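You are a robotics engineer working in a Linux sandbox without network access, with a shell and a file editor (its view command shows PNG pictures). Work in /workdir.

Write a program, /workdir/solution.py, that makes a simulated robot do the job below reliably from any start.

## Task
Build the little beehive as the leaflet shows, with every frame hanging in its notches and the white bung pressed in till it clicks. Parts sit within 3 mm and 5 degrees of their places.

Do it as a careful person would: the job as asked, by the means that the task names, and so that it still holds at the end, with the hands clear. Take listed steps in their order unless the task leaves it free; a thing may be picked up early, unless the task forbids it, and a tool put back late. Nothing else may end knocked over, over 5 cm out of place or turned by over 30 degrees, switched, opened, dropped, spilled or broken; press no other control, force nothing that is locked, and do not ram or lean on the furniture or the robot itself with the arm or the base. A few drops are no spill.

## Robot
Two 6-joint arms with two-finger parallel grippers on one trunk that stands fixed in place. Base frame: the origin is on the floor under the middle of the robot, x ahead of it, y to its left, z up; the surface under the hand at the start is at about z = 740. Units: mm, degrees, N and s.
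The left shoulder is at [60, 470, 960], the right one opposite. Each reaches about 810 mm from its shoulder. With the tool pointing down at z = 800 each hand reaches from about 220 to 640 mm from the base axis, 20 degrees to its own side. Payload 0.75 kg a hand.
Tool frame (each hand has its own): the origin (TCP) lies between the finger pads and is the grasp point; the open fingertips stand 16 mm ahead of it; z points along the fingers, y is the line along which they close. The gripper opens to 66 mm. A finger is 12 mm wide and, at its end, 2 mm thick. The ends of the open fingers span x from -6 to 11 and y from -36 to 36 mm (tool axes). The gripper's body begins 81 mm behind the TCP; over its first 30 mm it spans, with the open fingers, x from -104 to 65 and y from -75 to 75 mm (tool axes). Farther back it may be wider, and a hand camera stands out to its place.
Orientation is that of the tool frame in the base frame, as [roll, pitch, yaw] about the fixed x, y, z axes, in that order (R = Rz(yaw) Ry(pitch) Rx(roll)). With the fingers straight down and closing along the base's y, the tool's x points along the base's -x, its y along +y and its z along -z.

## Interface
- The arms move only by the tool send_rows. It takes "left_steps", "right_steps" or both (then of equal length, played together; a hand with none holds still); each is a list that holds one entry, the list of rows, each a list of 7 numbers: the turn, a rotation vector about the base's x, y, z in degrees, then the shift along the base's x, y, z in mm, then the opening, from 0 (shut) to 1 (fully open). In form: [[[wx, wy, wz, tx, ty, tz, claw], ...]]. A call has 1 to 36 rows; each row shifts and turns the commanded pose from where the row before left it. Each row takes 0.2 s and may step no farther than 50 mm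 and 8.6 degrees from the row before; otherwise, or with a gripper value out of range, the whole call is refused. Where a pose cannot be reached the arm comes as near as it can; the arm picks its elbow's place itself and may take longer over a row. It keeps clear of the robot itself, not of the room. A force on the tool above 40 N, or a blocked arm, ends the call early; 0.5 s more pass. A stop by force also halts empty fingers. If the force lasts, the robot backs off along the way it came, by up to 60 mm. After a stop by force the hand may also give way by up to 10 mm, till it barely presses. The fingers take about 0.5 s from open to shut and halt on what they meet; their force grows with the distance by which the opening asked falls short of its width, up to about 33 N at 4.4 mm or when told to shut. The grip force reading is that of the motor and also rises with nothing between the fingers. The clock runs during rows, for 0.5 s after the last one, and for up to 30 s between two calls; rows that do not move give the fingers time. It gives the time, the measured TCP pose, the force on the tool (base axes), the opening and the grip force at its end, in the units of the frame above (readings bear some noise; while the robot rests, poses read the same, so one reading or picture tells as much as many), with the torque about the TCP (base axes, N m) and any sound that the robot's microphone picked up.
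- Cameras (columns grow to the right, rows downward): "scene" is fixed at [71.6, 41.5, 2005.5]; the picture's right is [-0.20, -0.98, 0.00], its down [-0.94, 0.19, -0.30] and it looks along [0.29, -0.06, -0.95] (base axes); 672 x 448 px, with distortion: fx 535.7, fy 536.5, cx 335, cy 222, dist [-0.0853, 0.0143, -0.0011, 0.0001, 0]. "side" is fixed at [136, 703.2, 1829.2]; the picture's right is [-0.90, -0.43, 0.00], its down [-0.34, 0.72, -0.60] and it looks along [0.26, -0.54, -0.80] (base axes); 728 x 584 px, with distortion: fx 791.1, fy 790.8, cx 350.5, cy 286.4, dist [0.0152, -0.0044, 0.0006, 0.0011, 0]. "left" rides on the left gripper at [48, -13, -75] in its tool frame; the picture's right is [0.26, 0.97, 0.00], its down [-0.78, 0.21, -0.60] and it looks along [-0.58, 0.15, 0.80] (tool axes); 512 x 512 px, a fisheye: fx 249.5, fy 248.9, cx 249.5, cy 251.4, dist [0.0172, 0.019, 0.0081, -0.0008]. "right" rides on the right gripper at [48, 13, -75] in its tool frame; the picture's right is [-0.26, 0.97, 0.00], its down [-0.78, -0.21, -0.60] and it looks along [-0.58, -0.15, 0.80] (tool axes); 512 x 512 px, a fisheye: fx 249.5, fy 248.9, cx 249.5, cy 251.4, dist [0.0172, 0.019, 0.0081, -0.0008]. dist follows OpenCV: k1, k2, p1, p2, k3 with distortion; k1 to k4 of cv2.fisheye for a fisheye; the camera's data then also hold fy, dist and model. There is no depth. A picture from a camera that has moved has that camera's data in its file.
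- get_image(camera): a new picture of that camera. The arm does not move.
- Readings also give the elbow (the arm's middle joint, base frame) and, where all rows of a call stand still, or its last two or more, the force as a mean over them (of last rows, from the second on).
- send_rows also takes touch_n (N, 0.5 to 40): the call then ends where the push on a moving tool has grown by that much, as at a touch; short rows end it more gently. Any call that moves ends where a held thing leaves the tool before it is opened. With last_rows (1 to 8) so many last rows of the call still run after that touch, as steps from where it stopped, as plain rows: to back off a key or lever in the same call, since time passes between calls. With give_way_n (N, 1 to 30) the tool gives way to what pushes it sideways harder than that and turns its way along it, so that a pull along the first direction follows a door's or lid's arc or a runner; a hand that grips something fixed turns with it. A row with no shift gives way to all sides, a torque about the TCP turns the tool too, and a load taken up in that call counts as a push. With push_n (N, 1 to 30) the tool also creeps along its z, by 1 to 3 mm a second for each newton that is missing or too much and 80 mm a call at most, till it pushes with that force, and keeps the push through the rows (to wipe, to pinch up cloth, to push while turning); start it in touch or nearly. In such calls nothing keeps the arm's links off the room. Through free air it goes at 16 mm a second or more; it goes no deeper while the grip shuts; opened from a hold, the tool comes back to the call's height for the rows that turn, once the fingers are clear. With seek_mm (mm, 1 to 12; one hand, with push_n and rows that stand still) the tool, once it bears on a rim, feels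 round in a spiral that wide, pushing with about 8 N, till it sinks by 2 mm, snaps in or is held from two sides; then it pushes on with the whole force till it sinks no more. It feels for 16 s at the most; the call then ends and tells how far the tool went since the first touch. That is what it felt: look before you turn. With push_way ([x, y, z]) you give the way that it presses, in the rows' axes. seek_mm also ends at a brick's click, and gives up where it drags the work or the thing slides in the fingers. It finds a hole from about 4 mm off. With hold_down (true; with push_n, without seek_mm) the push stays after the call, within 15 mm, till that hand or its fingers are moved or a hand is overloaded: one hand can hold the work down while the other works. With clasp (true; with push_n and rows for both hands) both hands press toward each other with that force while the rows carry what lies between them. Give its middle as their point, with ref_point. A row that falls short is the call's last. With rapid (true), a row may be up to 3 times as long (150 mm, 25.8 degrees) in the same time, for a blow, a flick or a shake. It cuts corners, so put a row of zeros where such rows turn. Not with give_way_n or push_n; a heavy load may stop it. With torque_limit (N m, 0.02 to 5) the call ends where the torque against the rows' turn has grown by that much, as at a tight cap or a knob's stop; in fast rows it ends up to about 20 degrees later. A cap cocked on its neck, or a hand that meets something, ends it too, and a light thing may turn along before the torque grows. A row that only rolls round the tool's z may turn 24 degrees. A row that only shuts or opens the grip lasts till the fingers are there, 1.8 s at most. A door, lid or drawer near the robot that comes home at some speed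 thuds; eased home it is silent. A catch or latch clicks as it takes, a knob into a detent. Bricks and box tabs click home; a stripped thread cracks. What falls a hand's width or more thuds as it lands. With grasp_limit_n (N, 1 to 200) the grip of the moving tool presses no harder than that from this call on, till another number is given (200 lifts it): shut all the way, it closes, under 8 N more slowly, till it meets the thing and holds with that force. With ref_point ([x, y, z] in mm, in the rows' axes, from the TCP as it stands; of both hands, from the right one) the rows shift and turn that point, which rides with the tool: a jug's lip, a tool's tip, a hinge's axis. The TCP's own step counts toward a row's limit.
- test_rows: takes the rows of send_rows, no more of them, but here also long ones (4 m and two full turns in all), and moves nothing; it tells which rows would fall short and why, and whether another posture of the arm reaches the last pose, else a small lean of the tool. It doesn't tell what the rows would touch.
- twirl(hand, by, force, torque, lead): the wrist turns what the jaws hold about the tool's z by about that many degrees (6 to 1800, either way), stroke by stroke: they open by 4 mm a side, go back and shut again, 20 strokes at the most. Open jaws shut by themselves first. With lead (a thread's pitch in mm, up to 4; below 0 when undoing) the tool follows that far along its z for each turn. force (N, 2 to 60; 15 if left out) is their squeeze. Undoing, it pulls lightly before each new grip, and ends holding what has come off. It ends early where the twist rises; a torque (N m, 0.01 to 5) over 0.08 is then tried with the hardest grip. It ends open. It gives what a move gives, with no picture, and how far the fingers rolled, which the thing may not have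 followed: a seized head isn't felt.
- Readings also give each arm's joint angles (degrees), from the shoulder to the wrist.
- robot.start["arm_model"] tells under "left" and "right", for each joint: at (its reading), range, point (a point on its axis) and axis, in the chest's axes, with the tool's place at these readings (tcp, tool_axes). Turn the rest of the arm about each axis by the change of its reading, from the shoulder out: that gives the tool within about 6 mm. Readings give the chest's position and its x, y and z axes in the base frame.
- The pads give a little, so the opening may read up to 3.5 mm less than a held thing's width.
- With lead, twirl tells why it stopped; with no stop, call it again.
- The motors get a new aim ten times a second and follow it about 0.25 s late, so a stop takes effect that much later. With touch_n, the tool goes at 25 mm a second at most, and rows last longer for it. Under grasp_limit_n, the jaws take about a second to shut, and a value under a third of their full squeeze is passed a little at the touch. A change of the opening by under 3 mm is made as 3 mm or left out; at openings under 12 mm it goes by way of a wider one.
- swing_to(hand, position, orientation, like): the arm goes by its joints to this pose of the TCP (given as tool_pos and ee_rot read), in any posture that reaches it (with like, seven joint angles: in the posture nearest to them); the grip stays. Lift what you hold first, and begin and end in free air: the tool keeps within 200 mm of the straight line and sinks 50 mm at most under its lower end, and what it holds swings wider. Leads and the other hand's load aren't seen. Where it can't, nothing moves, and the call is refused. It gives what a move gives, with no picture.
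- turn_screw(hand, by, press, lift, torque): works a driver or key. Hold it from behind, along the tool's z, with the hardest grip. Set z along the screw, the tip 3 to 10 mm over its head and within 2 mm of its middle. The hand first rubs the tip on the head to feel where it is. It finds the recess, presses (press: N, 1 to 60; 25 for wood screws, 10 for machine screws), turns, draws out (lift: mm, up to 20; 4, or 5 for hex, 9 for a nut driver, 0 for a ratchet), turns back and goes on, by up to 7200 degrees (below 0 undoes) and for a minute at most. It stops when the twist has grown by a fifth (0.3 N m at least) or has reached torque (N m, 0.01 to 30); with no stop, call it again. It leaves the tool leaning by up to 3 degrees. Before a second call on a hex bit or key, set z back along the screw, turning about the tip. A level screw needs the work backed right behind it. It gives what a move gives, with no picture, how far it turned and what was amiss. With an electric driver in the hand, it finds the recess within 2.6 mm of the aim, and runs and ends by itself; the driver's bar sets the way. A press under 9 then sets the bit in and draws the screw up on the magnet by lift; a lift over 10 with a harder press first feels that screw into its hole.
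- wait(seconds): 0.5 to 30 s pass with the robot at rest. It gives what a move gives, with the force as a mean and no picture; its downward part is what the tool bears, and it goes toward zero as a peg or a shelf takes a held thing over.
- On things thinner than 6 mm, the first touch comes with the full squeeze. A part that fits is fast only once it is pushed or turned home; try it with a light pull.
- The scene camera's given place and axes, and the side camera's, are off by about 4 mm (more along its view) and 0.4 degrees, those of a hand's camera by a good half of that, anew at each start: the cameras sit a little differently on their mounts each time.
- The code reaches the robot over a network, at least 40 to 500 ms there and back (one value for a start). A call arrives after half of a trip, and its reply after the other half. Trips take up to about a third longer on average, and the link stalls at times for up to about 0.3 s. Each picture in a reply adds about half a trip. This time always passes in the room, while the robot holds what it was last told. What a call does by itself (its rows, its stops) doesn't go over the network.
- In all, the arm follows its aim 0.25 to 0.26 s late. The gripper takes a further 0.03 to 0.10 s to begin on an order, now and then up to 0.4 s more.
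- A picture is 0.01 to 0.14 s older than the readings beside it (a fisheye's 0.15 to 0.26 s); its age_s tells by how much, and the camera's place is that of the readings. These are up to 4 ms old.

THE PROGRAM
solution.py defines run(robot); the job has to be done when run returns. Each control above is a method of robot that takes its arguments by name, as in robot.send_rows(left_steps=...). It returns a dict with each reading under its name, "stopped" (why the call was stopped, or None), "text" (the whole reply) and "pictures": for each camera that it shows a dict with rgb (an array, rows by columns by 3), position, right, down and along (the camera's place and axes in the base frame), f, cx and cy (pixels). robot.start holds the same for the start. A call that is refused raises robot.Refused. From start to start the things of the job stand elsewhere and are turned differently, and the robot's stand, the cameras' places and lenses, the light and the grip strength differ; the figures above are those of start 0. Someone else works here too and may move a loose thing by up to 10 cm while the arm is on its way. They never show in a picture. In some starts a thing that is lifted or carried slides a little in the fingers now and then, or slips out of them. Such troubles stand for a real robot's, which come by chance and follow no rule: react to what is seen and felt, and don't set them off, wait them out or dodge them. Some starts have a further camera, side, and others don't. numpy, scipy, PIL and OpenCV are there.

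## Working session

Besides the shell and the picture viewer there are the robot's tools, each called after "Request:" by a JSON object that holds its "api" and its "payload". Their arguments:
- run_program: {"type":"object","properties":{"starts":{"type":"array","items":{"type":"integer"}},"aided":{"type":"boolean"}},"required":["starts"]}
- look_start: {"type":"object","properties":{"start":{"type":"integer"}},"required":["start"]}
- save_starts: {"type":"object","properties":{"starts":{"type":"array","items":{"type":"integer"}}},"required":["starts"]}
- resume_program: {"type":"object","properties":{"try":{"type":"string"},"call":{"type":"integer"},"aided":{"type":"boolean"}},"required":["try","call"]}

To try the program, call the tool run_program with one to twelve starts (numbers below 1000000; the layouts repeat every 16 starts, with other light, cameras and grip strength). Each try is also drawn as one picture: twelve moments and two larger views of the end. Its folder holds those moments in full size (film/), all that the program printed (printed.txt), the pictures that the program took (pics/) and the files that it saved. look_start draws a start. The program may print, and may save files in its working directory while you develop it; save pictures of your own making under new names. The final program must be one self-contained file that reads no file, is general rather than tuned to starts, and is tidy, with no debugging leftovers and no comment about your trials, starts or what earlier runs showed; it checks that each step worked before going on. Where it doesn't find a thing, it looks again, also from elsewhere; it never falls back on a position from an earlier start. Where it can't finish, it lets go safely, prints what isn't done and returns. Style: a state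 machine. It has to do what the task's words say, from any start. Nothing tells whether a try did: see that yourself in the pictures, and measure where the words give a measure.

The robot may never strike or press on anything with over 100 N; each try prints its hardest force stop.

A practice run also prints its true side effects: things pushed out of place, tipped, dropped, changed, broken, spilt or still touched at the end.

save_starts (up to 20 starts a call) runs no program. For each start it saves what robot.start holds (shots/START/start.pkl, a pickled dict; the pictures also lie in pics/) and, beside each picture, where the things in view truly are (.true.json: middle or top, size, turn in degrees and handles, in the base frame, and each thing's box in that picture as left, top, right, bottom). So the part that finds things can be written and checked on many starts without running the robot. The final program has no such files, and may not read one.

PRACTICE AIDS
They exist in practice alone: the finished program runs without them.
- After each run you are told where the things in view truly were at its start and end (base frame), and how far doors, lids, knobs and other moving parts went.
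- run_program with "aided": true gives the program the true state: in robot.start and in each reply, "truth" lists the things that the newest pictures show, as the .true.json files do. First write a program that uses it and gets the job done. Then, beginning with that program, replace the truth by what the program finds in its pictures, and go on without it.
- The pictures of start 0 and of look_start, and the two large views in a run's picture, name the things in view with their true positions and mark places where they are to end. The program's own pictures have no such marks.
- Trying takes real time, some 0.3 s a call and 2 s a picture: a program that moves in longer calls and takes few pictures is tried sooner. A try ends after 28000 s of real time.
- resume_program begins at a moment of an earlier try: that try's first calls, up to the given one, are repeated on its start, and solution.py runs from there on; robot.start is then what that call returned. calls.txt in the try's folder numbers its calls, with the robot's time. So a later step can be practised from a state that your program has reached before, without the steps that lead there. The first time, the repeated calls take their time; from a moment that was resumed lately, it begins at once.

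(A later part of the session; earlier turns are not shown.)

Request:
{"api": "run_program", "payload": {"starts": [277,278,279,280,281,282,283,284,285,286,287,288]}}

```text
start 277: the program ran to its end; ended at 1225 s after 764 calls; force stops 0; side effects: none; picture: runs/045_start277/film.png
truly, at the start (base frame, mm): hive floor middle [540.0, -48.0, 809.0], turned 2.0 degrees; notched side wall middle [552.0, 251.0, 798.0], turned -90.0 degrees; notched side wall middle [604.0, 251.0, 798.0], turned -90.0 degrees; end wall middle [500.0, 183.0, 798.0], turned -90.0 degrees; entrance wall middle [496.0, 319.0, 798.0], turned -90.0 degrees; wax frame middle [391.0, 329.0, 808.0], turned -96.0 degrees; wax frame middle [386.0, 285.0, 808.0], turned -96.0 degrees; wax frame middle [382.0, 241.0, 808.0], turned -96.0 degrees; wax frame middle [378.0, 197.0, 808.0], turned -96.0 degrees; queen excluder middle [373.0, 154.0, 802.0], turned -96.0 degrees; candy feeder middle [401.0, -232.0, 782.0], turned 138.0 degrees; entrance gate middle [328.0, 42.0, 770.0], turned -86.0 degrees; crown board middle [415.0, -439.0, 751.0], turned -76.0 degrees; hive roof middle [738.0, -470.0, 768.0], turned 27.0 degrees; feed hole bung middle [299.0, -183.0, 750.0], turned 26.0 degrees; frame cradle middle [382.0, 241.0, 791.0], turned -96.0 degrees
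truly, at the end (base frame, mm): hive floor middle [478.0, -27.0, 809.0], turned -111.0 degrees; notched side wall middle [529.0, -67.0, 802.0], turned -111.0 degrees; notched side wall middle [413.0, -23.0, 802.0], turned -111.0 degrees; end wall middle [432.0, -145.0, 802.0], turned -21.0 degrees; entrance wall middle [511.0, 58.0, 802.0], turned 159.0 degrees; wax frame middle [498.0, 29.0, 809.0], turned -111.0 degrees; wax frame middle [487.0, -4.0, 809.0], turned -111.0 degrees; wax frame middle [475.0, -36.0, 809.0], turned -111.0 degrees; wax frame middle [462.0, -67.0, 809.0], turned -111.0 degrees; queen excluder middle [454.0, -90.0, 803.0], turned -111.0 degrees; candy feeder middle [442.0, -118.0, 794.0], turned 69.0 degrees; entrance gate middle [516.0, 71.0, 778.0], turned 159.0 degrees; crown board middle [471.0, -46.0, 863.0], turned -111.0 degrees; hive roof middle [471.0, -46.0, 876.0], turned 69.0 degrees; feed hole bung middle [444.0, -117.0, 862.0], turned 164.0 degrees
The hive is built.

start 278: the program ran to its end; ended at 1159 s after 758 calls; force stops 0; side effects: none; picture: runs/045_start278/film.png
truly, at the start (base frame, mm): hive floor middle [529.0, -8.0, 809.0], turned -120.0 degrees; notched side wall middle [604.0, 336.0, 798.0], turned -87.0 degrees; notched side wall middle [656.0, 338.0, 798.0], turned -87.0 degrees; end wall middle [556.0, 265.0, 798.0], turned -87.0 degrees; entrance wall middle [544.0, 400.0, 798.0], turned -87.0 degrees; wax frame middle [407.0, 383.0, 808.0], turned -99.0 degrees; wax frame middle [400.0, 340.0, 808.0], turned -99.0 degrees; wax frame middle [393.0, 296.0, 808.0], turned -99.0 degrees; wax frame middle [387.0, 253.0, 808.0], turned -99.0 degrees; queen excluder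 middle [380.0, 209.0, 802.0], turned -99.0 degrees; candy feeder middle [333.0, -95.0, 782.0], turned 165.0 degrees; entrance gate middle [325.0, 121.0, 770.0], turned -87.0 degrees; crown board middle [374.0, -360.0, 751.0], turned -99.0 degrees; hive roof middle [586.0, -350.0, 768.0], turned -81.0 degrees; feed hole bung middle [325.0, 4.0, 750.0], turned 79.0 degrees; frame cradle middle [393.0, 296.0, 791.0], turned -99.0 degrees
truly, at the end (base frame, mm): hive floor middle [478.0, 61.0, 809.0], turned -117.0 degrees; notched side wall middle [524.0, 15.0, 802.0], turned -117.0 degrees; notched side wall middle [413.0, 70.0, 802.0], turned -117.0 degrees; end wall middle [420.0, -53.0, 802.0], turned -27.0 degrees; entrance wall middle [519.0, 142.0, 802.0], turned 152.0 degrees; wax frame middle [505.0, 112.0, 809.0], turned -116.0 degrees; wax frame middle [489.0, 82.0, 809.0], turned -116.0 degrees; wax frame middle [473.0, 52.0, 809.0], turned -116.0 degrees; wax frame middle [458.0, 21.0, 809.0], turned -116.0 degrees; queen excluder middle [447.0, -1.0, 803.0], turned -116.0 degrees; candy feeder middle [434.0, -25.0, 794.0], turned 62.0 degrees; crown board middle [469.0, 44.0, 863.0], turned -117.0 degrees; hive roof middle [470.0, 44.0, 876.0], turned -117.0 degrees; feed hole bung middle [434.0, -24.0, 862.0], turned -166.0 degrees; frame cradle middle [393.0, 296.0, 791.0], turned -99.0 degrees
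The hive is built.

start 279: the program ran to its end; ended at 1058 s after 548 calls; force stops 0; side effects: none; picture: runs/045_start279/film.png
truly, at the start (base frame, mm): hive floor middle [595.0, -111.0, 809.0], turned -165.0 degrees; notched side wall middle [643.0, 214.0, 798.0], turned -89.0 degrees; notched side wall middle [695.0, 215.0, 798.0], turned -89.0 degrees; end wall middle [592.0, 145.0, 798.0], turned -89.0 degrees; entrance wall middle [585.0, 281.0, 798.0], turned -89.0 degrees; wax frame middle [414.0, 383.0, 808.0], turned -75.0 degrees; wax frame middle [425.0, 341.0, 808.0], turned -75.0 degrees; wax frame middle [437.0, 298.0, 808.0], turned -75.0 degrees; wax frame middle [448.0, 256.0, 808.0], turned -75.0 degrees; queen excluder middle [460.0, 213.0, 802.0], turned -75.0 degrees; candy feeder middle [390.0, -108.0, 782.0], turned -5.0 degrees; entrance gate middle [460.0, 116.0, 770.0], turned -80.0 degrees; crown board middle [434.0, -351.0, 751.0], turned -88.0 degrees; hive roof middle [651.0, -475.0, 768.0], turned 99.0 degrees; feed hole bung middle [584.0, 36.0, 750.0], turned 173.0 degrees; frame cradle middle [437.0, 298.0, 791.0], turned -75.0 degrees
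truly, at the end (base frame, mm): hive floor middle [466.0, -79.0, 809.0], turned 28.0 degrees; notched side wall middle [455.0, -15.0, 802.0], turned 28.0 degrees; notched side wall middle [513.0, -125.0, 802.0], turned 28.0 degrees; end wall middle [579.0, -19.0, 802.0], turned 118.0 degrees; entrance wall middle [385.0, -122.0, 802.0], turned -62.0 degrees; wax frame middle [414.0, 383.0, 808.0], turned -75.0 degrees; wax frame middle [425.0, 341.0, 808.0], turned -75.0 degrees; wax frame middle [437.0, 298.0, 808.0], turned -75.0 degrees; wax frame middle [448.0, 256.0, 808.0], turned -75.0 degrees; queen excluder middle [460.0, 213.0, 802.0], turned -75.0 degrees; candy feeder middle [374.0, 503.0, 757.0], turned -161.0 degrees; entrance gate middle [373.0, -128.0, 778.0], turned -62.0 degrees; crown board middle [434.0, -351.0, 751.0], turned -88.0 degrees; hive roof middle [651.0, -475.0, 768.0], turned 99.0 degrees; feed hole bung middle [588.0, 51.0, 750.0], turned -167.0 degrees; frame cradle middle [437.0, 298.0, 791.0], turned -75.0 degrees
Setback: the left arm stopped: stopped in row 7 (left hand): the held thing left the tool; the commanded pose is now the measured one
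Setback: the feeder is nowhere to be seen
Setback: the feeder is nowhere to be seen
Not fitted: feeder, excluder, frame, frame, frame, frame, crown board, bung, roof

start 280: the program ran to its end; ended at 1614 s after 897 calls; force stops 0; side effects: none; picture: runs/045_start280/film.png
truly, at the start (base frame, mm): hive floor middle [538.0, -3.0, 809.0], turned -90.0 degrees; notched side wall middle [570.0, 350.0, 798.0], turned -82.0 degrees; notched side wall middle [621.0, 357.0, 798.0], turned -82.0 degrees; end wall middle [527.0, 275.0, 798.0], turned -82.0 degrees; entrance wall middle [505.0, 410.0, 798.0], turned -82.0 degrees; wax frame middle [388.0, 371.0, 808.0], turned -96.0 degrees; wax frame middle [384.0, 327.0, 808.0], turned -96.0 degrees; wax frame middle [379.0, 284.0, 808.0], turned -96.0 degrees; wax frame middle [374.0, 240.0, 808.0], turned -96.0 degrees; queen excluder middle [369.0, 196.0, 802.0], turned -96.0 degrees; candy feeder middle [374.0, -111.0, 782.0], turned 173.0 degrees; entrance gate middle [386.0, 56.0, 770.0], turned -105.0 degrees; crown board middle [363.0, -338.0, 751.0], turned 88.0 degrees; hive roof middle [574.0, -363.0, 768.0], turned -72.0 degrees; feed hole bung middle [658.0, 114.0, 750.0], turned -129.0 degrees; frame cradle middle [379.0, 284.0, 791.0], turned -96.0 degrees
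truly, at the end (base frame, mm): hive floor middle [504.0, 4.0, 809.0], turned -109.0 degrees; notched side wall middle [557.0, -34.0, 802.0], turned -109.0 degrees; notched side wall middle [438.0, 4.0, 802.0], turned -109.0 degrees; end wall middle [463.0, -116.0, 802.0], turned -19.0 degrees; entrance wall middle [533.0, 90.0, 802.0], turned 161.0 degrees; wax frame middle [523.0, 59.0, 809.0], turned -108.0 degrees; wax frame middle [512.0, 27.0, 809.0], turned -108.0 degrees; wax frame middle [501.0, -6.0, 809.0], turned -108.0 degrees; wax frame middle [490.0, -38.0, 809.0], turned -108.0 degrees; queen excluder middle [483.0, -61.0, 803.0], turned -108.0 degrees; candy feeder middle [475.0, -89.0, 794.0], turned -108.0 degrees; entrance gate middle [538.0, 103.0, 778.0], turned 161.0 degrees; crown board middle [498.0, -16.0, 863.0], turned -109.0 degrees; hive roof middle [497.0, -15.0, 876.0], turned -109.0 degrees; feed hole bung middle [474.0, -88.0, 862.0], turned -140.0 degrees
The hive is built.

start 281: the program ran to its end; ended at 1433 s after 764 calls; force stops 0; side effects: none; picture: runs/045_start281/film.png
truly, at the start (base frame, mm): hive floor middle [537.0, -11.0, 809.0], turned -123.0 degrees; notched side wall middle [575.0, 317.0, 798.0], turned -77.0 degrees; notched side wall middle [625.0, 329.0, 798.0], turned -77.0 degrees; end wall middle [539.0, 239.0, 798.0], turned -77.0 degrees; entrance wall middle [505.0, 371.0, 798.0], turned -77.0 degrees; wax frame middle [353.0, 382.0, 808.0], turned -89.0 degrees; wax frame middle [354.0, 338.0, 808.0], turned -89.0 degrees; wax frame middle [354.0, 294.0, 808.0], turned -89.0 degrees; wax frame middle [354.0, 250.0, 808.0], turned -89.0 degrees; queen excluder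 middle [355.0, 206.0, 802.0], turned -89.0 degrees; candy feeder middle [354.0, -105.0, 782.0], turned -14.0 degrees; entrance gate middle [330.0, 99.0, 770.0], turned -91.0 degrees; crown board middle [398.0, -336.0, 751.0], turned -96.0 degrees; hive roof middle [605.0, -332.0, 768.0], turned -86.0 degrees; feed hole bung middle [293.0, -152.0, 750.0], turned -5.0 degrees; small parts block middle [340.0, 71.0, 753.0], turned -91.0 degrees
truly, at the end (base frame, mm): hive floor middle [475.0, 43.0, 809.0], turned -100.0 degrees; notched side wall middle [411.0, 34.0, 802.0], turned -100.0 degrees; end wall middle [453.0, -82.0, 802.0], turned -10.0 degrees; wax frame middle [485.0, 100.0, 809.0], turned -100.0 degrees; wax frame middle [479.0, 67.0, 809.0], turned -100.0 degrees; wax frame middle [473.0, 34.0, 809.0], turned -100.0 degrees; wax frame middle [468.0, 0.0, 809.0], turned -100.0 degrees; candy feeder middle [457.0, -53.0, 794.0], turned 80.0 degrees; crown board middle [473.0, 24.0, 863.0], turned -100.0 degrees; hive roof middle [473.0, 24.0, 876.0], turned -100.0 degrees; feed hole bung middle [460.0, -51.0, 862.0], turned -123.0 degrees; frame cradle middle [354.0, 294.0, 791.0], turned -89.0 degrees
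The hive is built.

start 282: the program ran to its end; ended at 1142 s after 740 calls; force stops 0; side effects: none; picture: runs/045_start282/film.png
truly, at the start (base frame, mm): hive floor middle [565.0, 0.0, 809.0], turned -112.0 degrees; notched side wall middle [597.0, 335.0, 798.0], turned -78.0 degrees; notched side wall middle [648.0, 346.0, 798.0], turned -78.0 degrees; end wall middle [560.0, 258.0, 798.0], turned -78.0 degrees; entrance wall middle [528.0, 390.0, 798.0], turned -78.0 degrees; wax frame middle [360.0, 446.0, 808.0], turned -78.0 degrees; wax frame middle [369.0, 403.0, 808.0], turned -78.0 degrees; wax frame middle [379.0, 360.0, 808.0], turned -78.0 degrees; wax frame middle [388.0, 317.0, 808.0], turned -78.0 degrees; queen excluder middle [397.0, 274.0, 802.0], turned -78.0 degrees; candy feeder middle [363.0, -122.0, 782.0], turned 69.0 degrees; entrance gate middle [363.0, 114.0, 770.0], turned -105.0 degrees; crown board middle [401.0, -416.0, 751.0], turned 87.0 degrees; hive roof middle [586.0, -324.0, 768.0], turned -89.0 degrees; feed hole bung middle [400.0, -198.0, 750.0], turned -97.0 degrees; small parts block middle [366.0, 85.0, 753.0], turned -105.0 degrees
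truly, at the end (base frame, mm): hive floor middle [474.0, 62.0, 809.0], turned -104.0 degrees; notched side wall middle [529.0, 27.0, 802.0], turned -104.0 degrees; notched side wall middle [408.0, 57.0, 802.0], turned -104.0 degrees; end wall middle [442.0, -61.0, 802.0], turned -14.0 degrees; entrance wall middle [496.0, 150.0, 802.0], turned 166.0 degrees; wax frame middle [487.0, 118.0, 809.0], turned -104.0 degrees; wax frame middle [479.0, 85.0, 809.0], turned -104.0 degrees; wax frame middle [471.0, 52.0, 809.0], turned -104.0 degrees; wax frame middle [462.0, 20.0, 809.0], turned -104.0 degrees; candy feeder middle [449.0, -31.0, 794.0], turned 75.0 degrees; crown board middle [470.0, 43.0, 863.0], turned -104.0 degrees; hive roof middle [470.0, 42.0, 876.0], turned -105.0 degrees; frame cradle middle [379.0, 360.0, 791.0], turned -78.0 degrees
Setback: the bung is not where it was
The hive is built.

start 283: the program ran to its end; ended at 1404 s after 752 calls; force stops 0; side effects: none; picture: runs/045_start283/film.png
truly, at the start (base frame, mm): hive floor middle [539.0, -76.0, 809.0], turned -88.0 degrees; notched side wall middle [559.0, 253.0, 798.0], turned -84.0 degrees; notched side wall middle [611.0, 259.0, 798.0], turned -84.0 degrees; end wall middle [515.0, 180.0, 798.0], turned -84.0 degrees; entrance wall middle [496.0, 315.0, 798.0], turned -84.0 degrees; wax frame middle [373.0, 365.0, 808.0], turned -92.0 degrees; wax frame middle [372.0, 321.0, 808.0], turned -92.0 degrees; wax frame middle [370.0, 277.0, 808.0], turned -92.0 degrees; wax frame middle [369.0, 233.0, 808.0], turned -92.0 degrees; queen excluder middle [368.0, 189.0, 802.0], turned -92.0 degrees; candy feeder middle [355.0, -133.0, 782.0], turned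 13.0 degrees; entrance gate middle [378.0, 35.0, 770.0], turned -92.0 degrees; crown board middle [369.0, -429.0, 751.0], turned -82.0 degrees; hive roof middle [569.0, -453.0, 768.0], turned 81.0 degrees; feed hole bung middle [344.0, -275.0, 750.0], turned 102.0 degrees; small parts block middle [388.0, 8.0, 753.0], turned -92.0 degrees
truly, at the end (base frame, mm): hive floor middle [517.0, -38.0, 809.0], turned -125.0 degrees; notched side wall middle [557.0, -89.0, 802.0], turned -125.0 degrees; notched side wall middle [455.0, -18.0, 802.0], turned -125.0 degrees; end wall middle [444.0, -142.0, 802.0], turned -35.0 degrees; entrance wall middle [569.0, 38.0, 802.0], turned 145.0 degrees; wax frame middle [551.0, 11.0, 809.0], turned -124.0 degrees; wax frame middle [531.0, -18.0, 809.0], turned -125.0 degrees; wax frame middle [511.0, -46.0, 809.0], turned -125.0 degrees; wax frame middle [493.0, -73.0, 809.0], turned -125.0 degrees; queen excluder middle [478.0, -94.0, 803.0], turned -125.0 degrees; candy feeder middle [462.0, -116.0, 794.0], turned 55.0 degrees; entrance gate middle [576.0, 49.0, 778.0], turned 145.0 degrees; crown board middle [506.0, -55.0, 863.0], turned -125.0 degrees; hive roof middle [506.0, -54.0, 876.0], turned 55.0 degrees; feed hole bung middle [462.0, -117.0, 862.0], turned 150.0 degrees
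The hive is built.

start 284: the program ran to its end; ended at 1597 s after 969 calls; force stops 0; side effects: none; picture: runs/045_start284/film.png
truly, at the start (base frame, mm): hive floor middle [563.0, -114.0, 809.0], turned -95.0 degrees; notched side wall middle [601.0, 224.0, 798.0], turned -92.0 degrees; notched side wall middle [653.0, 222.0, 798.0], turned -92.0 degrees; end wall middle [547.0, 158.0, 798.0], turned -92.0 degrees; entrance wall middle [548.0, 294.0, 798.0], turned -92.0 degrees; wax frame middle [374.0, 315.0, 808.0], turned -84.0 degrees; wax frame middle [379.0, 271.0, 808.0], turned -84.0 degrees; wax frame middle [384.0, 228.0, 808.0], turned -84.0 degrees; wax frame middle [388.0, 184.0, 808.0], turned -84.0 degrees; queen excluder middle [393.0, 140.0, 802.0], turned -84.0 degrees; candy feeder middle [436.0, -195.0, 782.0], turned -176.0 degrees; entrance gate middle [313.0, -62.0, 770.0], turned -91.0 degrees; crown board middle [399.0, -403.0, 751.0], turned -87.0 degrees; hive roof middle [604.0, -433.0, 768.0], turned -91.0 degrees; feed hole bung middle [431.0, -49.0, 750.0], turned -78.0 degrees; frame cradle middle [384.0, 228.0, 791.0], turned -84.0 degrees
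truly, at the end (base frame, mm): hive floor middle [478.0, -35.0, 809.0], turned -111.0 degrees; notched side wall middle [529.0, -77.0, 802.0], turned -111.0 degrees; notched side wall middle [414.0, -32.0, 802.0], turned -111.0 degrees; end wall middle [432.0, -154.0, 802.0], turned -21.0 degrees; entrance wall middle [511.0, 50.0, 802.0], turned 159.0 degrees; wax frame middle [502.0, 18.0, 809.0], turned -111.0 degrees; wax frame middle [488.0, -14.0, 809.0], turned -111.0 degrees; wax frame middle [476.0, -46.0, 809.0], turned -111.0 degrees; wax frame middle [463.0, -77.0, 809.0], turned -112.0 degrees; queen excluder middle [453.0, -100.0, 803.0], turned -111.0 degrees; candy feeder middle [443.0, -126.0, 794.0], turned -111.0 degrees; entrance gate middle [515.0, 62.0, 778.0], turned 159.0 degrees; crown board middle [472.0, -54.0, 863.0], turned -111.0 degrees; hive roof middle [472.0, -54.0, 876.0], turned -111.0 degrees; feed hole bung middle [444.0, -125.0, 862.0], turned -141.0 degrees
The hive is built.

start 285: the program ran to its end; ended at 1182 s after 725 calls; force stops 0; side effects: none; picture: runs/045_start285/film.png
truly, at the start (base frame, mm): hive floor middle [477.0, -13.0, 809.0], turned -87.0 degrees; notched side wall middle [559.0, 341.0, 798.0], turned -98.0 degrees; notched side wall middle [611.0, 334.0, 798.0], turned -98.0 degrees; end wall middle [498.0, 282.0, 798.0], turned -98.0 degrees; entrance wall middle [514.0, 417.0, 798.0], turned -98.0 degrees; wax frame middle [358.0, 418.0, 808.0], turned -84.0 degrees; wax frame middle [363.0, 374.0, 808.0], turned -84.0 degrees; wax frame middle [367.0, 331.0, 808.0], turned -84.0 degrees; wax frame middle [372.0, 287.0, 808.0], turned -84.0 degrees; queen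 excluder middle [377.0, 243.0, 802.0], turned -84.0 degrees; candy feeder middle [325.0, -109.0, 782.0], turned 168.0 degrees; entrance gate middle [314.0, 82.0, 770.0], turned -91.0 degrees; crown board middle [428.0, -415.0, 751.0], turned -103.0 degrees; hive roof middle [624.0, -385.0, 768.0], turned 90.0 degrees; feed hole bung middle [600.0, -65.0, 750.0], turned 21.0 degrees; small parts block middle [324.0, 55.0, 753.0], turned -91.0 degrees
truly, at the end (base frame, mm): hive floor middle [470.0, 50.0, 809.0], turned -116.0 degrees; notched side wall middle [518.0, 5.0, 802.0], turned -116.0 degrees; notched side wall middle [406.0, 60.0, 802.0], turned -116.0 degrees; end wall middle [415.0, -65.0, 802.0], turned -26.0 degrees; entrance wall middle [510.0, 132.0, 802.0], turned 154.0 degrees; wax frame middle [497.0, 103.0, 809.0], turned -116.0 degrees; wax frame middle [481.0, 72.0, 809.0], turned -116.0 degrees; wax frame middle [467.0, 42.0, 809.0], turned -116.0 degrees; wax frame middle [451.0, 11.0, 809.0], turned -116.0 degrees; queen excluder middle [441.0, -11.0, 803.0], turned -116.0 degrees; candy feeder middle [428.0, -39.0, 794.0], turned 64.0 degrees; entrance gate middle [515.0, 144.0, 778.0], turned 154.0 degrees; crown board middle [462.0, 32.0, 863.0], turned -116.0 degrees; hive roof middle [462.0, 32.0, 876.0], turned -116.0 degrees; frame cradle middle [367.0, 331.0, 791.0], turned -84.0 degrees
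The hive is built.

start 286: the program ran to its end; ended at 1372 s after 877 calls; force stops 0; side effects: none; picture: runs/045_start286/film.png
truly, at the start (base frame, mm): hive floor middle [567.0, -21.0, 809.0], turned 88.0 degrees; notched side wall middle [585.0, 338.0, 798.0], turned -87.0 degrees; notched side wall middle [637.0, 340.0, 798.0], turned -87.0 degrees; end wall middle [536.0, 267.0, 798.0], turned -87.0 degrees; entrance wall middle [525.0, 403.0, 798.0], turned -87.0 degrees; wax frame middle [408.0, 393.0, 808.0], turned -101.0 degrees; wax frame middle [399.0, 349.0, 808.0], turned -101.0 degrees; wax frame middle [391.0, 306.0, 808.0], turned -101.0 degrees; wax frame middle [383.0, 263.0, 808.0], turned -101.0 degrees; queen excluder middle [375.0, 220.0, 802.0], turned -101.0 degrees; candy feeder middle [314.0, -96.0, 782.0], turned -174.0 degrees; entrance gate middle [403.0, 105.0, 770.0], turned -120.0 degrees; crown board middle [357.0, -321.0, 751.0], turned -89.0 degrees; hive roof middle [573.0, -337.0, 768.0], turned -101.0 degrees; feed hole bung middle [435.0, -148.0, 750.0], turned 139.0 degrees; small parts block middle [398.0, 76.0, 753.0], turned -120.0 degrees
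truly, at the end (base frame, mm): hive floor middle [521.0, 53.0, 809.0], turned -104.0 degrees; notched side wall middle [576.0, 18.0, 802.0], turned -104.0 degrees; notched side wall middle [456.0, 47.0, 802.0], turned -104.0 degrees; end wall middle [490.0, -71.0, 802.0], turned -14.0 degrees; entrance wall middle [543.0, 141.0, 802.0], turned 166.0 degrees; wax frame middle [535.0, 108.0, 809.0], turned -104.0 degrees; wax frame middle [527.0, 74.0, 809.0], turned -104.0 degrees; wax frame middle [518.0, 43.0, 809.0], turned -104.0 degrees; wax frame middle [510.0, 9.0, 809.0], turned -104.0 degrees; queen excluder middle [505.0, -15.0, 803.0], turned -104.0 degrees; candy feeder middle [498.0, -42.0, 794.0], turned -104.0 degrees; entrance gate middle [547.0, 153.0, 778.0], turned 166.0 degrees; hive roof middle [517.0, 34.0, 876.0], turned -104.0 degrees; frame cradle middle [391.0, 306.0, 791.0], turned -101.0 degrees
The hive is built.

start 287: the program ran to its end; ended at 1637 s after 840 calls; force stops 0; side effects: none; picture: runs/045_start287/film.png
truly, at the start (base frame, mm): hive floor middle [537.0, -51.0, 809.0], turned -3.0 degrees; notched side wall middle [584.0, 314.0, 798.0], turned -106.0 degrees; notched side wall middle [634.0, 300.0, 798.0], turned -106.0 degrees; end wall middle [515.0, 263.0, 798.0], turned -106.0 degrees; entrance wall middle [549.0, 395.0, 798.0], turned -106.0 degrees; wax frame middle [366.0, 415.0, 808.0], turned -88.0 degrees; wax frame middle [367.0, 371.0, 808.0], turned -88.0 degrees; wax frame middle [369.0, 327.0, 808.0], turned -88.0 degrees; wax frame middle [371.0, 283.0, 808.0], turned -88.0 degrees; queen excluder middle [373.0, 239.0, 802.0], turned -88.0 degrees; candy feeder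 middle [326.0, -112.0, 782.0], turned 16.0 degrees; entrance gate middle [323.0, 138.0, 770.0], turned -80.0 degrees; crown board middle [355.0, -337.0, 751.0], turned -95.0 degrees; hive roof middle [599.0, -363.0, 768.0], turned 26.0 degrees; feed hole bung middle [497.0, 78.0, 750.0], turned 95.0 degrees; frame cradle middle [369.0, 327.0, 791.0], turned -88.0 degrees
truly, at the end (base frame, mm): hive floor middle [407.0, -35.0, 809.0], turned 1.0 degrees; notched side wall middle [427.0, 27.0, 802.0], turned 1.0 degrees; notched side wall middle [428.0, -97.0, 802.0], turned 0.0 degrees; end wall middle [534.0, -34.0, 802.0], turned -89.0 degrees; entrance wall middle [316.0, -35.0, 802.0], turned -89.0 degrees; wax frame middle [350.0, -36.0, 809.0], turned -179.0 degrees; wax frame middle [383.0, -34.0, 809.0], turned -179.0 degrees; wax frame middle [417.0, -35.0, 809.0], turned -179.0 degrees; wax frame middle [451.0, -35.0, 809.0], turned -179.0 degrees; queen excluder middle [477.0, -34.0, 803.0], turned -179.0 degrees; candy feeder middle [505.0, -37.0, 794.0], turned 0.0 degrees; entrance gate middle [303.0, -35.0, 778.0], turned -89.0 degrees; crown board middle [428.0, -35.0, 863.0], turned 1.0 degrees; hive roof middle [427.0, -35.0, 876.0], turned 0.0 degrees; frame cradle middle [369.0, 327.0, 791.0], turned -88.0 degrees
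The hive is built.

start 288: the program ran to its end; ended at 1595 s after 864 calls; force stops 0; side effects: none; picture: runs/045_start288/film.png
truly, at the start (base frame, mm): hive floor middle [544.0, -142.0, 809.0], turned -170.0 degrees; notched side wall middle [572.0, 195.0, 798.0], turned -84.0 degrees; notched side wall middle [624.0, 200.0, 798.0], turned -84.0 degrees; end wall middle [527.0, 123.0, 798.0], turned -84.0 degrees; entrance wall middle [510.0, 258.0, 798.0], turned -84.0 degrees; wax frame middle [383.0, 355.0, 808.0], turned -84.0 degrees; wax frame middle [387.0, 311.0, 808.0], turned -84.0 degrees; wax frame middle [391.0, 267.0, 808.0], turned -84.0 degrees; wax frame middle [396.0, 224.0, 808.0], turned -84.0 degrees; queen excluder middle [400.0, 180.0, 802.0], turned -84.0 degrees; candy feeder middle [353.0, -162.0, 782.0], turned -1.0 degrees; entrance gate middle [317.0, 52.0, 770.0], turned -80.0 degrees; crown board middle [364.0, -383.0, 751.0], turned -86.0 degrees; hive roof middle [581.0, -421.0, 768.0], turned 85.0 degrees; feed hole bung middle [479.0, 6.0, 750.0], turned -103.0 degrees; frame cradle middle [391.0, 267.0, 791.0], turned -84.0 degrees
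truly, at the end (base frame, mm): hive floor middle [434.0, -75.0, 809.0], turned 39.0 degrees; notched side wall middle [411.0, -14.0, 802.0], turned 39.0 degrees; notched side wall middle [490.0, -110.0, 802.0], turned 39.0 degrees; end wall middle [532.0, 5.0, 802.0], turned -51.0 degrees; entrance wall middle [364.0, -133.0, 802.0], turned -51.0 degrees; wax frame middle [390.0, -112.0, 809.0], turned -141.0 degrees; wax frame middle [416.0, -89.0, 809.0], turned -141.0 degrees; wax frame middle [443.0, -69.0, 809.0], turned -141.0 degrees; wax frame middle [469.0, -47.0, 809.0], turned -141.0 degrees; queen excluder middle [488.0, -31.0, 803.0], turned -141.0 degrees; candy feeder middle [509.0, -12.0, 794.0], turned 39.0 degrees; entrance gate middle [354.0, -141.0, 778.0], turned -51.0 degrees; crown board middle [450.0, -63.0, 863.0], turned 39.0 degrees; hive roof middle [450.0, -62.0, 876.0], turned 40.0 degrees; feed hole bung middle [508.0, -15.0, 862.0], turned -164.0 degrees
Setback: the fingers did not get round the bung
The hive is built.
```

View /workdir/runs/045_start279/film.png

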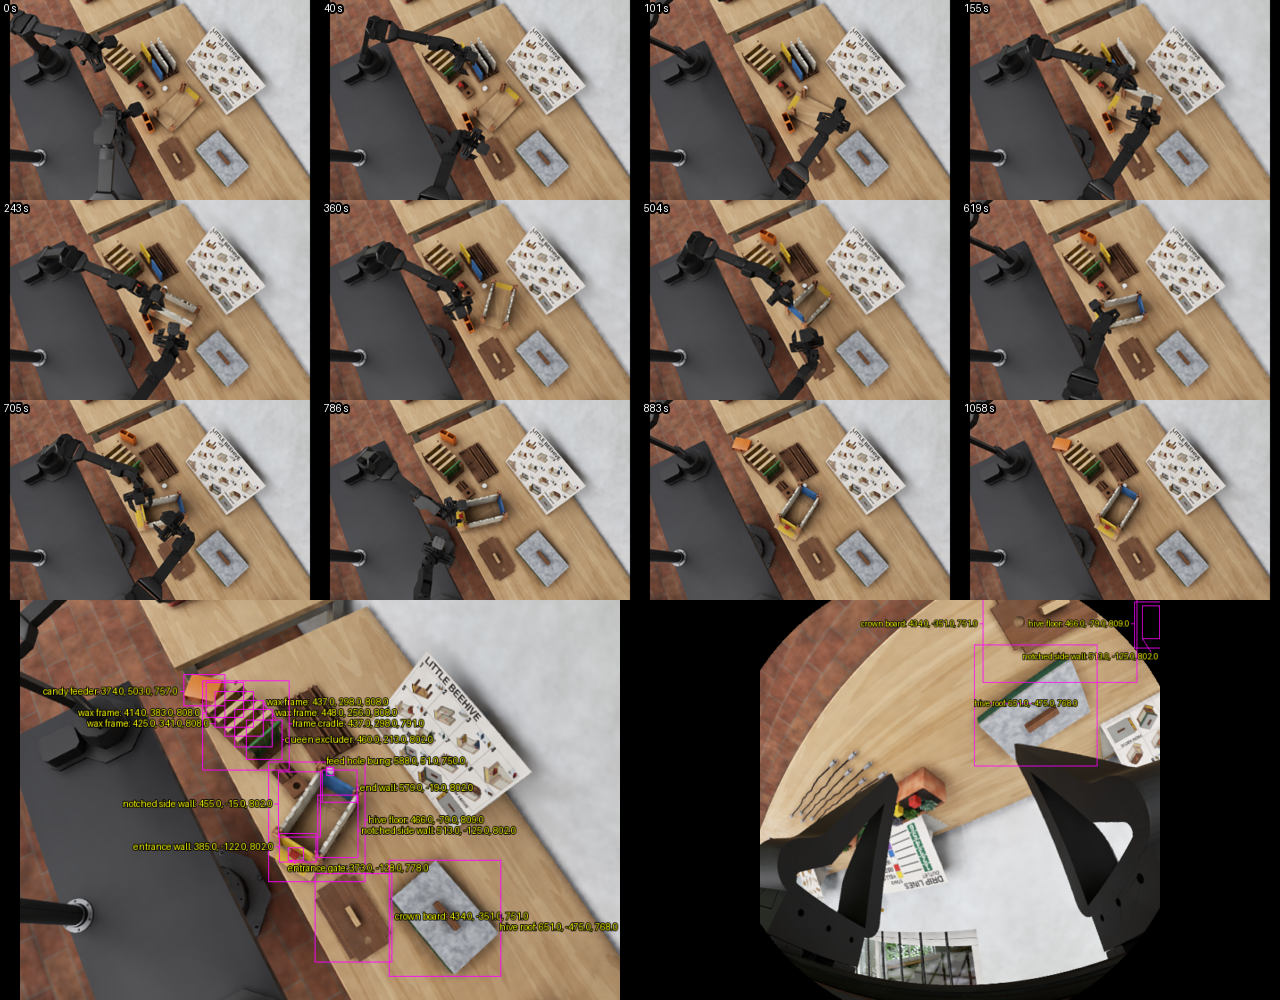

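```bash
cd /workdir/runs/045_start279; ls | head; ls film | head -20; ls pics | wc -l; grep -n "left the tool" calls.txt | head; cat printed.txt
```

```text
calls.txt
film
film.png
pics
printed.txt
solution.py
00_0s.png
01_40s.png
02_101s.png
03_155s.png
04_243s.png
05_360s.png
06_504s.png
07_619s.png
08_705s.png
09_786s.png
10_883s.png
11_1058s.png
440
Setback: the left arm stopped: stopped in row 7 (left hand): the held thing left the tool; the commanded pose is now the measured one
Setback: the feeder is nowhere to be seen
Setback: the feeder is nowhere to be seen
Not fitted: feeder, excluder, frame, frame, frame, frame, crown board, bung, roof
```

```bash
cd /workdir/dev; cat dr.py dr2.py drops.py sn.py; ls drops | wc -l; nproc; free -g | head -2
```

```text
from sn import *
import glob
DROPS=[]
for f in sorted(glob.glob('/workdir/runs/044*/log.txt')):
    for l in open(f):
        if ' DROP ' in l: DROPS.append(dict(eval(l.split(' DROP ')[1].replace('np.int64','')),run=f.split('/')[3]))
if __name__=='__main__':
    A=[]
    for i,d in enumerate(DROPS):
        print(i,d['run'][4:],d['kind'],d['k'],d['true'],d['true'] and round(norm(np.subtract(d['true'][0],d['spot'])[:2])))
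        J,P=shot(d['run'],d['ns'][-1]);c=d['true'][0] if d['true'] else d['spot'];p=P.project(apply(inverse(P.camera.pose),c));r=55 if d['kind'] in('bung','gate') else 120
        im=np.uint8(np.clip(np.exp(P.logs)-25,0,255))[:,:,::-1].copy();k=100/r
        im=cv2.warpAffine(im,np.array([[k,0,-k*(p[0]-r)],[0,k,-k*(p[1]-r)]]),(200,200));cv2.putText(im,f"{i} {d['kind'][:6]}",(3,14),0,.5,(255,0,0),2);A.append(im)
    show(A,8)
from dr import *
import time
A=[]
for i in map(int,sys.argv[1:]):
    d=DROPS[i];t0=time.time();F=None
    for n in d['ns']:
        J,P=shot(d['run'],n);part=J.bodies[d['index']];J.match(P);F=F or FallFinder(part.shape,J.rng);F.clues.append(Clues(P,J.besides(),J.table))
    t1=time.time();R=F.find(np.array(d['spot']))
    def f(T): return '%s y%.0f t%.0f'%(np.round(apply(T,part.shape.bounds.mean(0))-d['true'][0]).astype(int),yaw_of(T),np.degrees(np.arccos(T[2,2])))
    print(i,d['kind'],d['true'][1:],'%.0f+%.0fs'%(t1-t0,time.time()-t1),' | '.join('%.2f %s'%(s,f(T)) for s,T in R[:3]))

# ---- data on how parts land
def choose(J):
    g=np.random.default_rng(int(abs(J.robot.start['left_tool_pos'][0])*10)+int(J.robot.start['pictures']['scene']['rgb'].sum()%1000))
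    J.review();steps=J.steps_ahead();total,routes=HiveRoutes(J.table_map(J.hive),stand_of(J.hive.pose)).plan(steps)
    for i in (12,g.choice([5,11]),4,g.choice([6,7,8,9,10]),g.choice([0,1,2,3])):
        st=steps[i];H=hive_at(routes[i][-1]);way=st.best(H)[1]
        if way is None or st.too_far: continue
        try:
            J.part,J.seat,J.base,J.way=st.part,st.seat,J.hive,way;arm=way.arm;part=st.part
            J.take();J.watch([arm],part,2)
            path=J.route(arm,arm.within_reach(H@at(z=st.seat.approach[0].height+10)@way.place@way.grip.tool),10)
            k=int(g.integers(3,12));send=arm.send
            def cut(rows):
                rows=[[*map(float,r),0. if n<min(k,len(rows)-4) else min(arm.width+10,66)/66] for n,r in enumerate(rows)][:k+3]
                arm.note(arm.robot.send_rows(**{arm.side+'_steps':[rows]}))
            arm.send=cut;arm.follow(path);del arm.send
            arm.opening=arm.width;part.hand_to(None);arm.load=None;part.found=False;arm.swing(arm.joints.reading)
            spot=np.r_[apply(part.pose,part.shape.bounds.mean(0))[:2],TABLE_Z+40]
            J.park_both();ns=[]
            for name in J.fixed_cameras: J.match(J.picture(name));ns.append(REC[0].n)
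            tr=[t for T,t in true_poses(part.kind)]
            across=np.cross(unit(spot-arm.shoulder.pose[:3,3]),(0,0,1))[:2]
            for side in (1,-1):
                J.post(arm,J.view_of(arm,spot,part,side=side*across,nearest=210));J.look([arm]);ns.append(REC[0].n)
                tr+=[t for T,t in true_poses(part.kind)]
            others=[apply(b.pose,b.shape.bounds.mean(0)) for b in J.besides() if b.kind==part.kind]
            t=max(tr,key=lambda t:min([norm(o-t['centre']) for o in others],default=0),default=None)
            log('DROP',repr(dict(kind=part.kind,index=J.bodies.index(part),k=k,ns=ns,spot=spot.round().tolist(),true=t and (t['centre'],t['yaw'],t['tilt']))))
        except Setback as e:
            log('TROUBLE',e);J.recover()
            if any(a.load for a in J.arms): return None
    return None
Job.choose=choose
import sys,os,pickle,functools;sys.path[:0]=['/workdir','/workdir/dev'];os.makedirs('/tmp/rp',exist_ok=True);os.chdir('/tmp/rp')
import solution as S,rec,cv2,numpy as np
from solution import *
os.chdir('/workdir/dev');S.dev_match=S.dev_snap=lambda *a:0;S.dev_find=lambda r,x:x
class Up(pickle.Unpickler):
    def persistent_load(s,p): return {'class':lambda n:getattr(S,n),'shape':S.shape_of,'seat':S.LEAFLET.__getitem__,'robot':lambda _:None}[p[0]](p[1])
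def job(d,n,tag='m'): return Up(open(f'/workdir/runs/{d}/{tag}{n:04d}.pkl','rb')).load()
@functools.lru_cache(None)
def index(d):
    c=f'/workdir/runs/{d}/index.npy'
    if not os.path.exists(c): np.save(c,index0(d))
    return np.load(c)
def index0(d):
    f=open(f'/workdir/runs/{d}/rec.pkl','rb');o=[0]*int(open(f'/workdir/runs/{d}/log.txt').read(20).split()[0])
    while True:
        o.append(f.tell())
        try: pickle.load(f)
        except Exception: return o
def call(d,n): f=open(f'/workdir/runs/{d}/rec.pkl','rb');f.seek(index(d)[n]);return pickle.load(f)
def shot(d,n):
    J=job(d,n);_,kw,r=call(d,n);c=kw['camera'];P=Picture(r['pictures'][c],J.cameras[c])
    if hasattr(J,'mask_hands'): J.mask_hands(P)
    return J,P
def draw(J,P,box=None,w=700,kinds=None,h=None):
    E=Edges.of(P,J.besides());B=J.besides()
    if box is None:
        p=E.pixel[[B[i].kind in kinds for i in E.body]] if kinds else E.pixel;c=(p.min(0)+p.max(0))/2;r=np.ptp(p,axis=0).max()/2+12;box=(*(c-r),*(c+r))
    x0,y0,x1,y1=box;k=w/(x1-x0);im=np.uint8(np.clip(np.exp(P.logs)-25,0,255))[:,:,::-1].copy();im[cv2.morphologyEx(P.hidden,cv2.MORPH_GRADIENT,np.ones((2,2)))>0]=(120,120,0)
    im=cv2.warpAffine(im,np.array([[k,0,-k*x0],[0,k,-k*y0]]),(w,h or int(round(k*(y1-y0)))),flags=cv2.INTER_CUBIC)
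    for p,t in zip((E.pixel-(x0,y0))*k,E.along): cv2.line(im,np.int32((p-1.5*t)*16).tolist(),np.int32((p+1.5*t)*16).tolist(),(255,0,255) if k<2.5 else (255,255,0),1,cv2.LINE_AA,4)
    return im
def show(A,c=2):
    c=min(c,len(A));A=list(A)+[A[0]*0]*(-len(A)%c);cv2.imwrite('/workdir/dev/a.png',np.vstack([np.hstack(A[i:i+c]) for i in range(0,len(A),c)]))
def rep(J): return ' '.join(f'{b.kind[:3]}{b.match:.1f}/{b.shown:.0f}'.replace('0.','.') for b in J.besides() if b.shown)
36
2
               total        used        free      shared  buff/cache   available
Mem:               3           0           2           0           0           3
```

```bash
cd /workdir/dev; cat sim.py; cat rs; cat ed.py; cat chaos.py
```

```text
"""kinematic dry run of the whole job: sim.py layouts..."""
import sys,os,pickle,time,multiprocessing as mp,traceback
sys.path[:0]=['/workdir','/workdir/dev'];os.makedirs('/tmp/sim',exist_ok=True);os.chdir('/workdir/dev')
import fit0
os.chdir('/tmp/sim')
import solution as S
from solution import *
os.chdir('/workdir/dev')
KIND={'side':'side wall','end':'end wall','entrance':'entrance wall','crown':'crown board'}
LEAF=[(741,-156,-8),(742,10,-4),(721,-3,4),(683,-54,9),(699,-123,-7),(718,-39,-1),(712,110,2),(804,-63,1),(732,-91,2),(749,89,9),(752,87,-6),(727,-57,16),(742,-120,12),(692,-24,1),(722,-50,1),(761,17,-2)]
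def seg(a,b,n=8): return np.linspace(a,b,n)
class Fake:
    class Refused(Exception): pass
    def __init__(s,n): s.start=pickle.load(open(f'../shots/{n%32}/start.pkl','rb'));s.r={k:v for k,v in s.start.items() if k!='pictures'};s.r['stopped']=None;s.r['text']='';s.C={};s.q={};s.n=0;s.t=0;s.truth=None;s.hits={}
    def out(s,h):
        T=pose(SHOULDER[h])@links(s.q[h])[-1];s.r[h+'_tool_pos']=T[:3,3];s.r[h+'_ee_rot']=Rotation.from_matrix(T[:3,:3]).as_euler('xyz',degrees=True);s.n+=1;return dict(s.r)
    def swing_to(s,hand,position,orientation,like):
        s.C[hand]=pose(position,Rotation.from_euler('xyz',orientation,degrees=True).as_rotvec(degrees=True));s.q[hand]=joints_for(inverse(pose(SHOULDER[hand]))@s.C[hand]);return s.out(hand)
    def send_rows(s,**kw):
        h='left' if 'left_steps' in kw else 'right';J=s.J;arm=[a for a in J.arms if a.side==h][0];rows=kw[h+'_steps'][0]
        B=J.besides(arm.tool);o=J.other(arm);OL=[pose(SHOULDER[o.side])@L for L in links(s.q[o.side])]
        for row in rows:
            p=s.C[h][:3,3]+row[3:6];s.C[h]=pose(turn=row[:3])@s.C[h];s.C[h][:3,3]=p;s.t+=.2
            od=joints_for(inverse(pose(SHOULDER[h]))@s.C[h]);dn,up=arm.leads(s.q[h])-arm.learnt-arm.drift;s.q[h]=np.clip(s.q[h],od-up,od-dn)
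            L=[pose(SHOULDER[h])@L for L in links(s.q[h])];P=apply(L[-1],hand_skin(round(max(arm.opening,arm.width))))
            hit=lambda k,c:s.hits.__setitem__(k,min(s.hits.get(k,99),round(c)))
            if clearance(P,placed(B),0)<-1:
                for b in B:
                    c=clearance(P,placed([b]),0)
                    if c<-1: hit(f'{s.state}:{J.part and J.part.kind}:hand-{b.kind}',c)
            d=norm(np.vstack([seg(L[2][:3,3],L[3][:3,3]),seg(L[3][:3,3],L[5][:3,3])[:5]])[:,None]-np.vstack([seg(OL[2][:3,3],OL[3][:3,3]),seg(OL[3][:3,3],OL[5][:3,3])[:5]]),axis=2).min()
            if d<130: hit(f'{s.state}:arms',d-130)
            c=clearance(P,[(shape_of('hand'),OL[-1])],15)
            if c<15: hit(f'{s.state}:{J.part and J.part.kind}:hands',c)
        w=rows[-1][6]*66;s.r[h+'_gripper_width']=w if w>0 else s.held;s.t+=.7
        s.r['heard']='snap' if s.state=='insert' else ''
        return s.out(h)
class Dry(Job):
    def picture(s,name):
        s.robot.pics+=1
        if s.resume==s.survey: return Picture(s.robot.start['pictures'][name],s.cameras[name])
    def match(s,p):
        for b in s.bodies: b.shown,b.match=100,.9
    def look(s,eyes,*a): s.robot.pics+=len(eyes);s.match(0);eyes[0].calibrated=True
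    def find(s,p,roots,within=0): s.match(0);return roots
    def shut_on(s,arm,body,grip): s.robot.held=grip.width-.5;Job.shut_on(s,arm,body,grip)
    def press(s): s.robot.held=0;return Job.press(s)
def job(n):
    t0=time.process_time();R=Fake(n);R.pics=0;S.REC[0]=R;S.LOG=open(f'/tmp/sim/{n}.txt','w');S.NTR[0]=0;J=R.J=Dry(R);out=[]
    for a in J.arms: a.camera.checked=True
    W=[(KIND.get(k,k),T) for k,T in fit0.world(fit0.truth(n%32))]
    for b in J.bodies:
        b.found=True
        if b.kind=='leaflet': b.local=at(*LEAF[n%16][:2],0,LEAF[n%16][2])@rest_pose(b)
        elif not b.parent: b.local=[T for k,T in W if k==b.kind][0]
    rng=np.random.default_rng(n)
    if n>=32:
        for i in range(1000):
            b=J.body(rng.choice(MOVE));T=at(*rng.uniform(-100,100,2)*.8)@b.pose@at(yaw=rng.uniform(-25,25));known=cv2.convexHull(np.vstack([outline(*t) for t in placed(J.besides())]))[:,0]
            if norm((T-b.pose)[:2,3])>50 and TableMap(placed(J.besides(b)),known).room(np.array([[*apply(T,b.shape.bounds.mean(0))[:2],yaw_of(T)]]),np.ptp(b.shape.bounds,axis=0)[:2]/2)[0]>12: out.append(f'[{b.kind} {(T-b.pose)[:2,3]}]');b.local=T;break
    def st(J,state):
        R.state=k=state.__name__;dev_state(J,state)
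        if k=='take': out.append('%s%s%.0f%s%s'%(J.part.kind[:3],J.way.arm.side[0].upper(),np.degrees(np.arccos(-J.way.grip.tool[2,2])),'/%d'%J.way.lean if J.way.lean else '','v%d'%J.way.slide if J.way.slide else ''))
        if k in('set_aside','draw_near'): out.append(k.upper())
        if k=='slide_hive': out.append('(%.0f,%.0f,%.0f)'%tuple(J.routes[0][-1]-J.routes[0][0]))
    def tr(J,t): out.append(f'<{R.state}: {t}>');dev_trouble(J,t)
    S.dev_match=lambda *a:0;S.dev_state=st;S.dev_trouble=tr;S.print=lambda *a,**k:print(*a,**k) if k else 0
    try: J.run()
    except RuntimeError: pass
    except Exception: out.append(traceback.format_exc()[-350:])
    return f"{n}: {len(J.fitted)} done t{R.t:.0f} cpu{time.process_time()-t0:.0f} "+' '.join(o for o in out if os.environ.get('V') or o[0] in '<[SD')+(f'\n     HITS {R.hits}' if R.hits else '')
MOVE=os.environ.get('MOVE','floor,feeder,bung,crown board,roof').split(',')
if __name__=='__main__':
    for r in mp.Pool(2).imap(job,[int(a) for a in sys.argv[1:]]): print(r,flush=True)
#!/bin/bash
# rs run/tagNNNN [parts]
cat > /workdir/dev/resume.txt <<E
$1
def choose(s,_c=Job.choose,_n=len(J.fitted)+${2:-1}): return _c(s) if len(s.fitted)<_n else None
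Job.choose=choose
E
import glob
def sub(a,b):
    fs=[f for f in glob.glob('/workdir/src/*.py')+['/workdir/dev/tail.py'] if a in open(f).read()]
    assert len(fs)==1,(a,fs);s=open(fs[0]).read();assert s.count(a)==1,(a,s.count(a));open(fs[0],'w').write(s.replace(a,b))
def cut(a,b,new):
    fs=[f for f in glob.glob('/workdir/src/*.py')+['/workdir/dev/tail.py'] if a in open(f).read()]
    assert len(fs)==1,(a,fs);s=open(fs[0]).read();assert s.count(a)==1,(a,s.count(a));i=s.index(a);j=s.index(b,i+1) if b else len(s);open(fs[0],'w').write(s[:i]+new+s[j:])

# ---- self-made troubles, to exercise the recovery paths
STOP[0]=45;_state=dev_state;_steer=dev_steer;DONE=set();G=[None]
def shove(J,b):
    g=G[0]
    for i in range(300):
        T=at(*g.uniform(-75,75,2))@b.pose@at(yaw=g.uniform(-20,20))
        if norm((T-b.pose)[:2,3])>35 and TableMap(placed(J.besides(b,*(a.tool for a in J.arms))),J.table).room(np.array([[*apply(T,b.shape.bounds.mean(0))[:2],yaw_of(T)]]),np.ptp(b.shape.bounds,axis=0)[:2]/2)[0]>10:
            log('TROUBLE CHAOS shove',b.kind,(T-b.pose)[:2,3]);b.local=T;return
def drop(arm):
    log('TROUBLE CHAOS drop',arm.load.kind);arm.open_to(arm.width+6);arm.open_to(0)
    if arm.width<1: arm.command_known=False;raise Setback('left the tool')
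def once(key,p):
    if key in DONE: return False
    DONE.add(key);return G[0].random()<p
def dev_state(J,state):
    if G[0] is None: G[0]=np.random.default_rng(int(abs(J.robot.start['left_tool_pos'][0])*10))
    _state(J,state)
    if state.__name__=='take' and once(('t',J.part.kind),P_SHOVE): shove(J,J.part.root)
_carry=Job.carry
def carry(J):
    if once(('d',J.part.kind),P_DROP*(.3 if 'wall' in J.part.kind else 1)): drop(J.way.arm)
    if J.base is J.hive and once(('h',J.part.kind),P_HIVE): shove(J,J.hive)
    return _carry(J)
Job.carry=carry
def dev_steer(J,arm,goal):
    _steer(J,arm,goal)
    if 8<goal[2,3]-TABLE_Z-J.way.place[2,3]%TABLE_Z<60 and once(('s',J.part.kind),P_SEAT): drop(arm)
P_SHOVE,P_DROP,P_HIVE,P_SEAT=.25,.35,.12,.15
```

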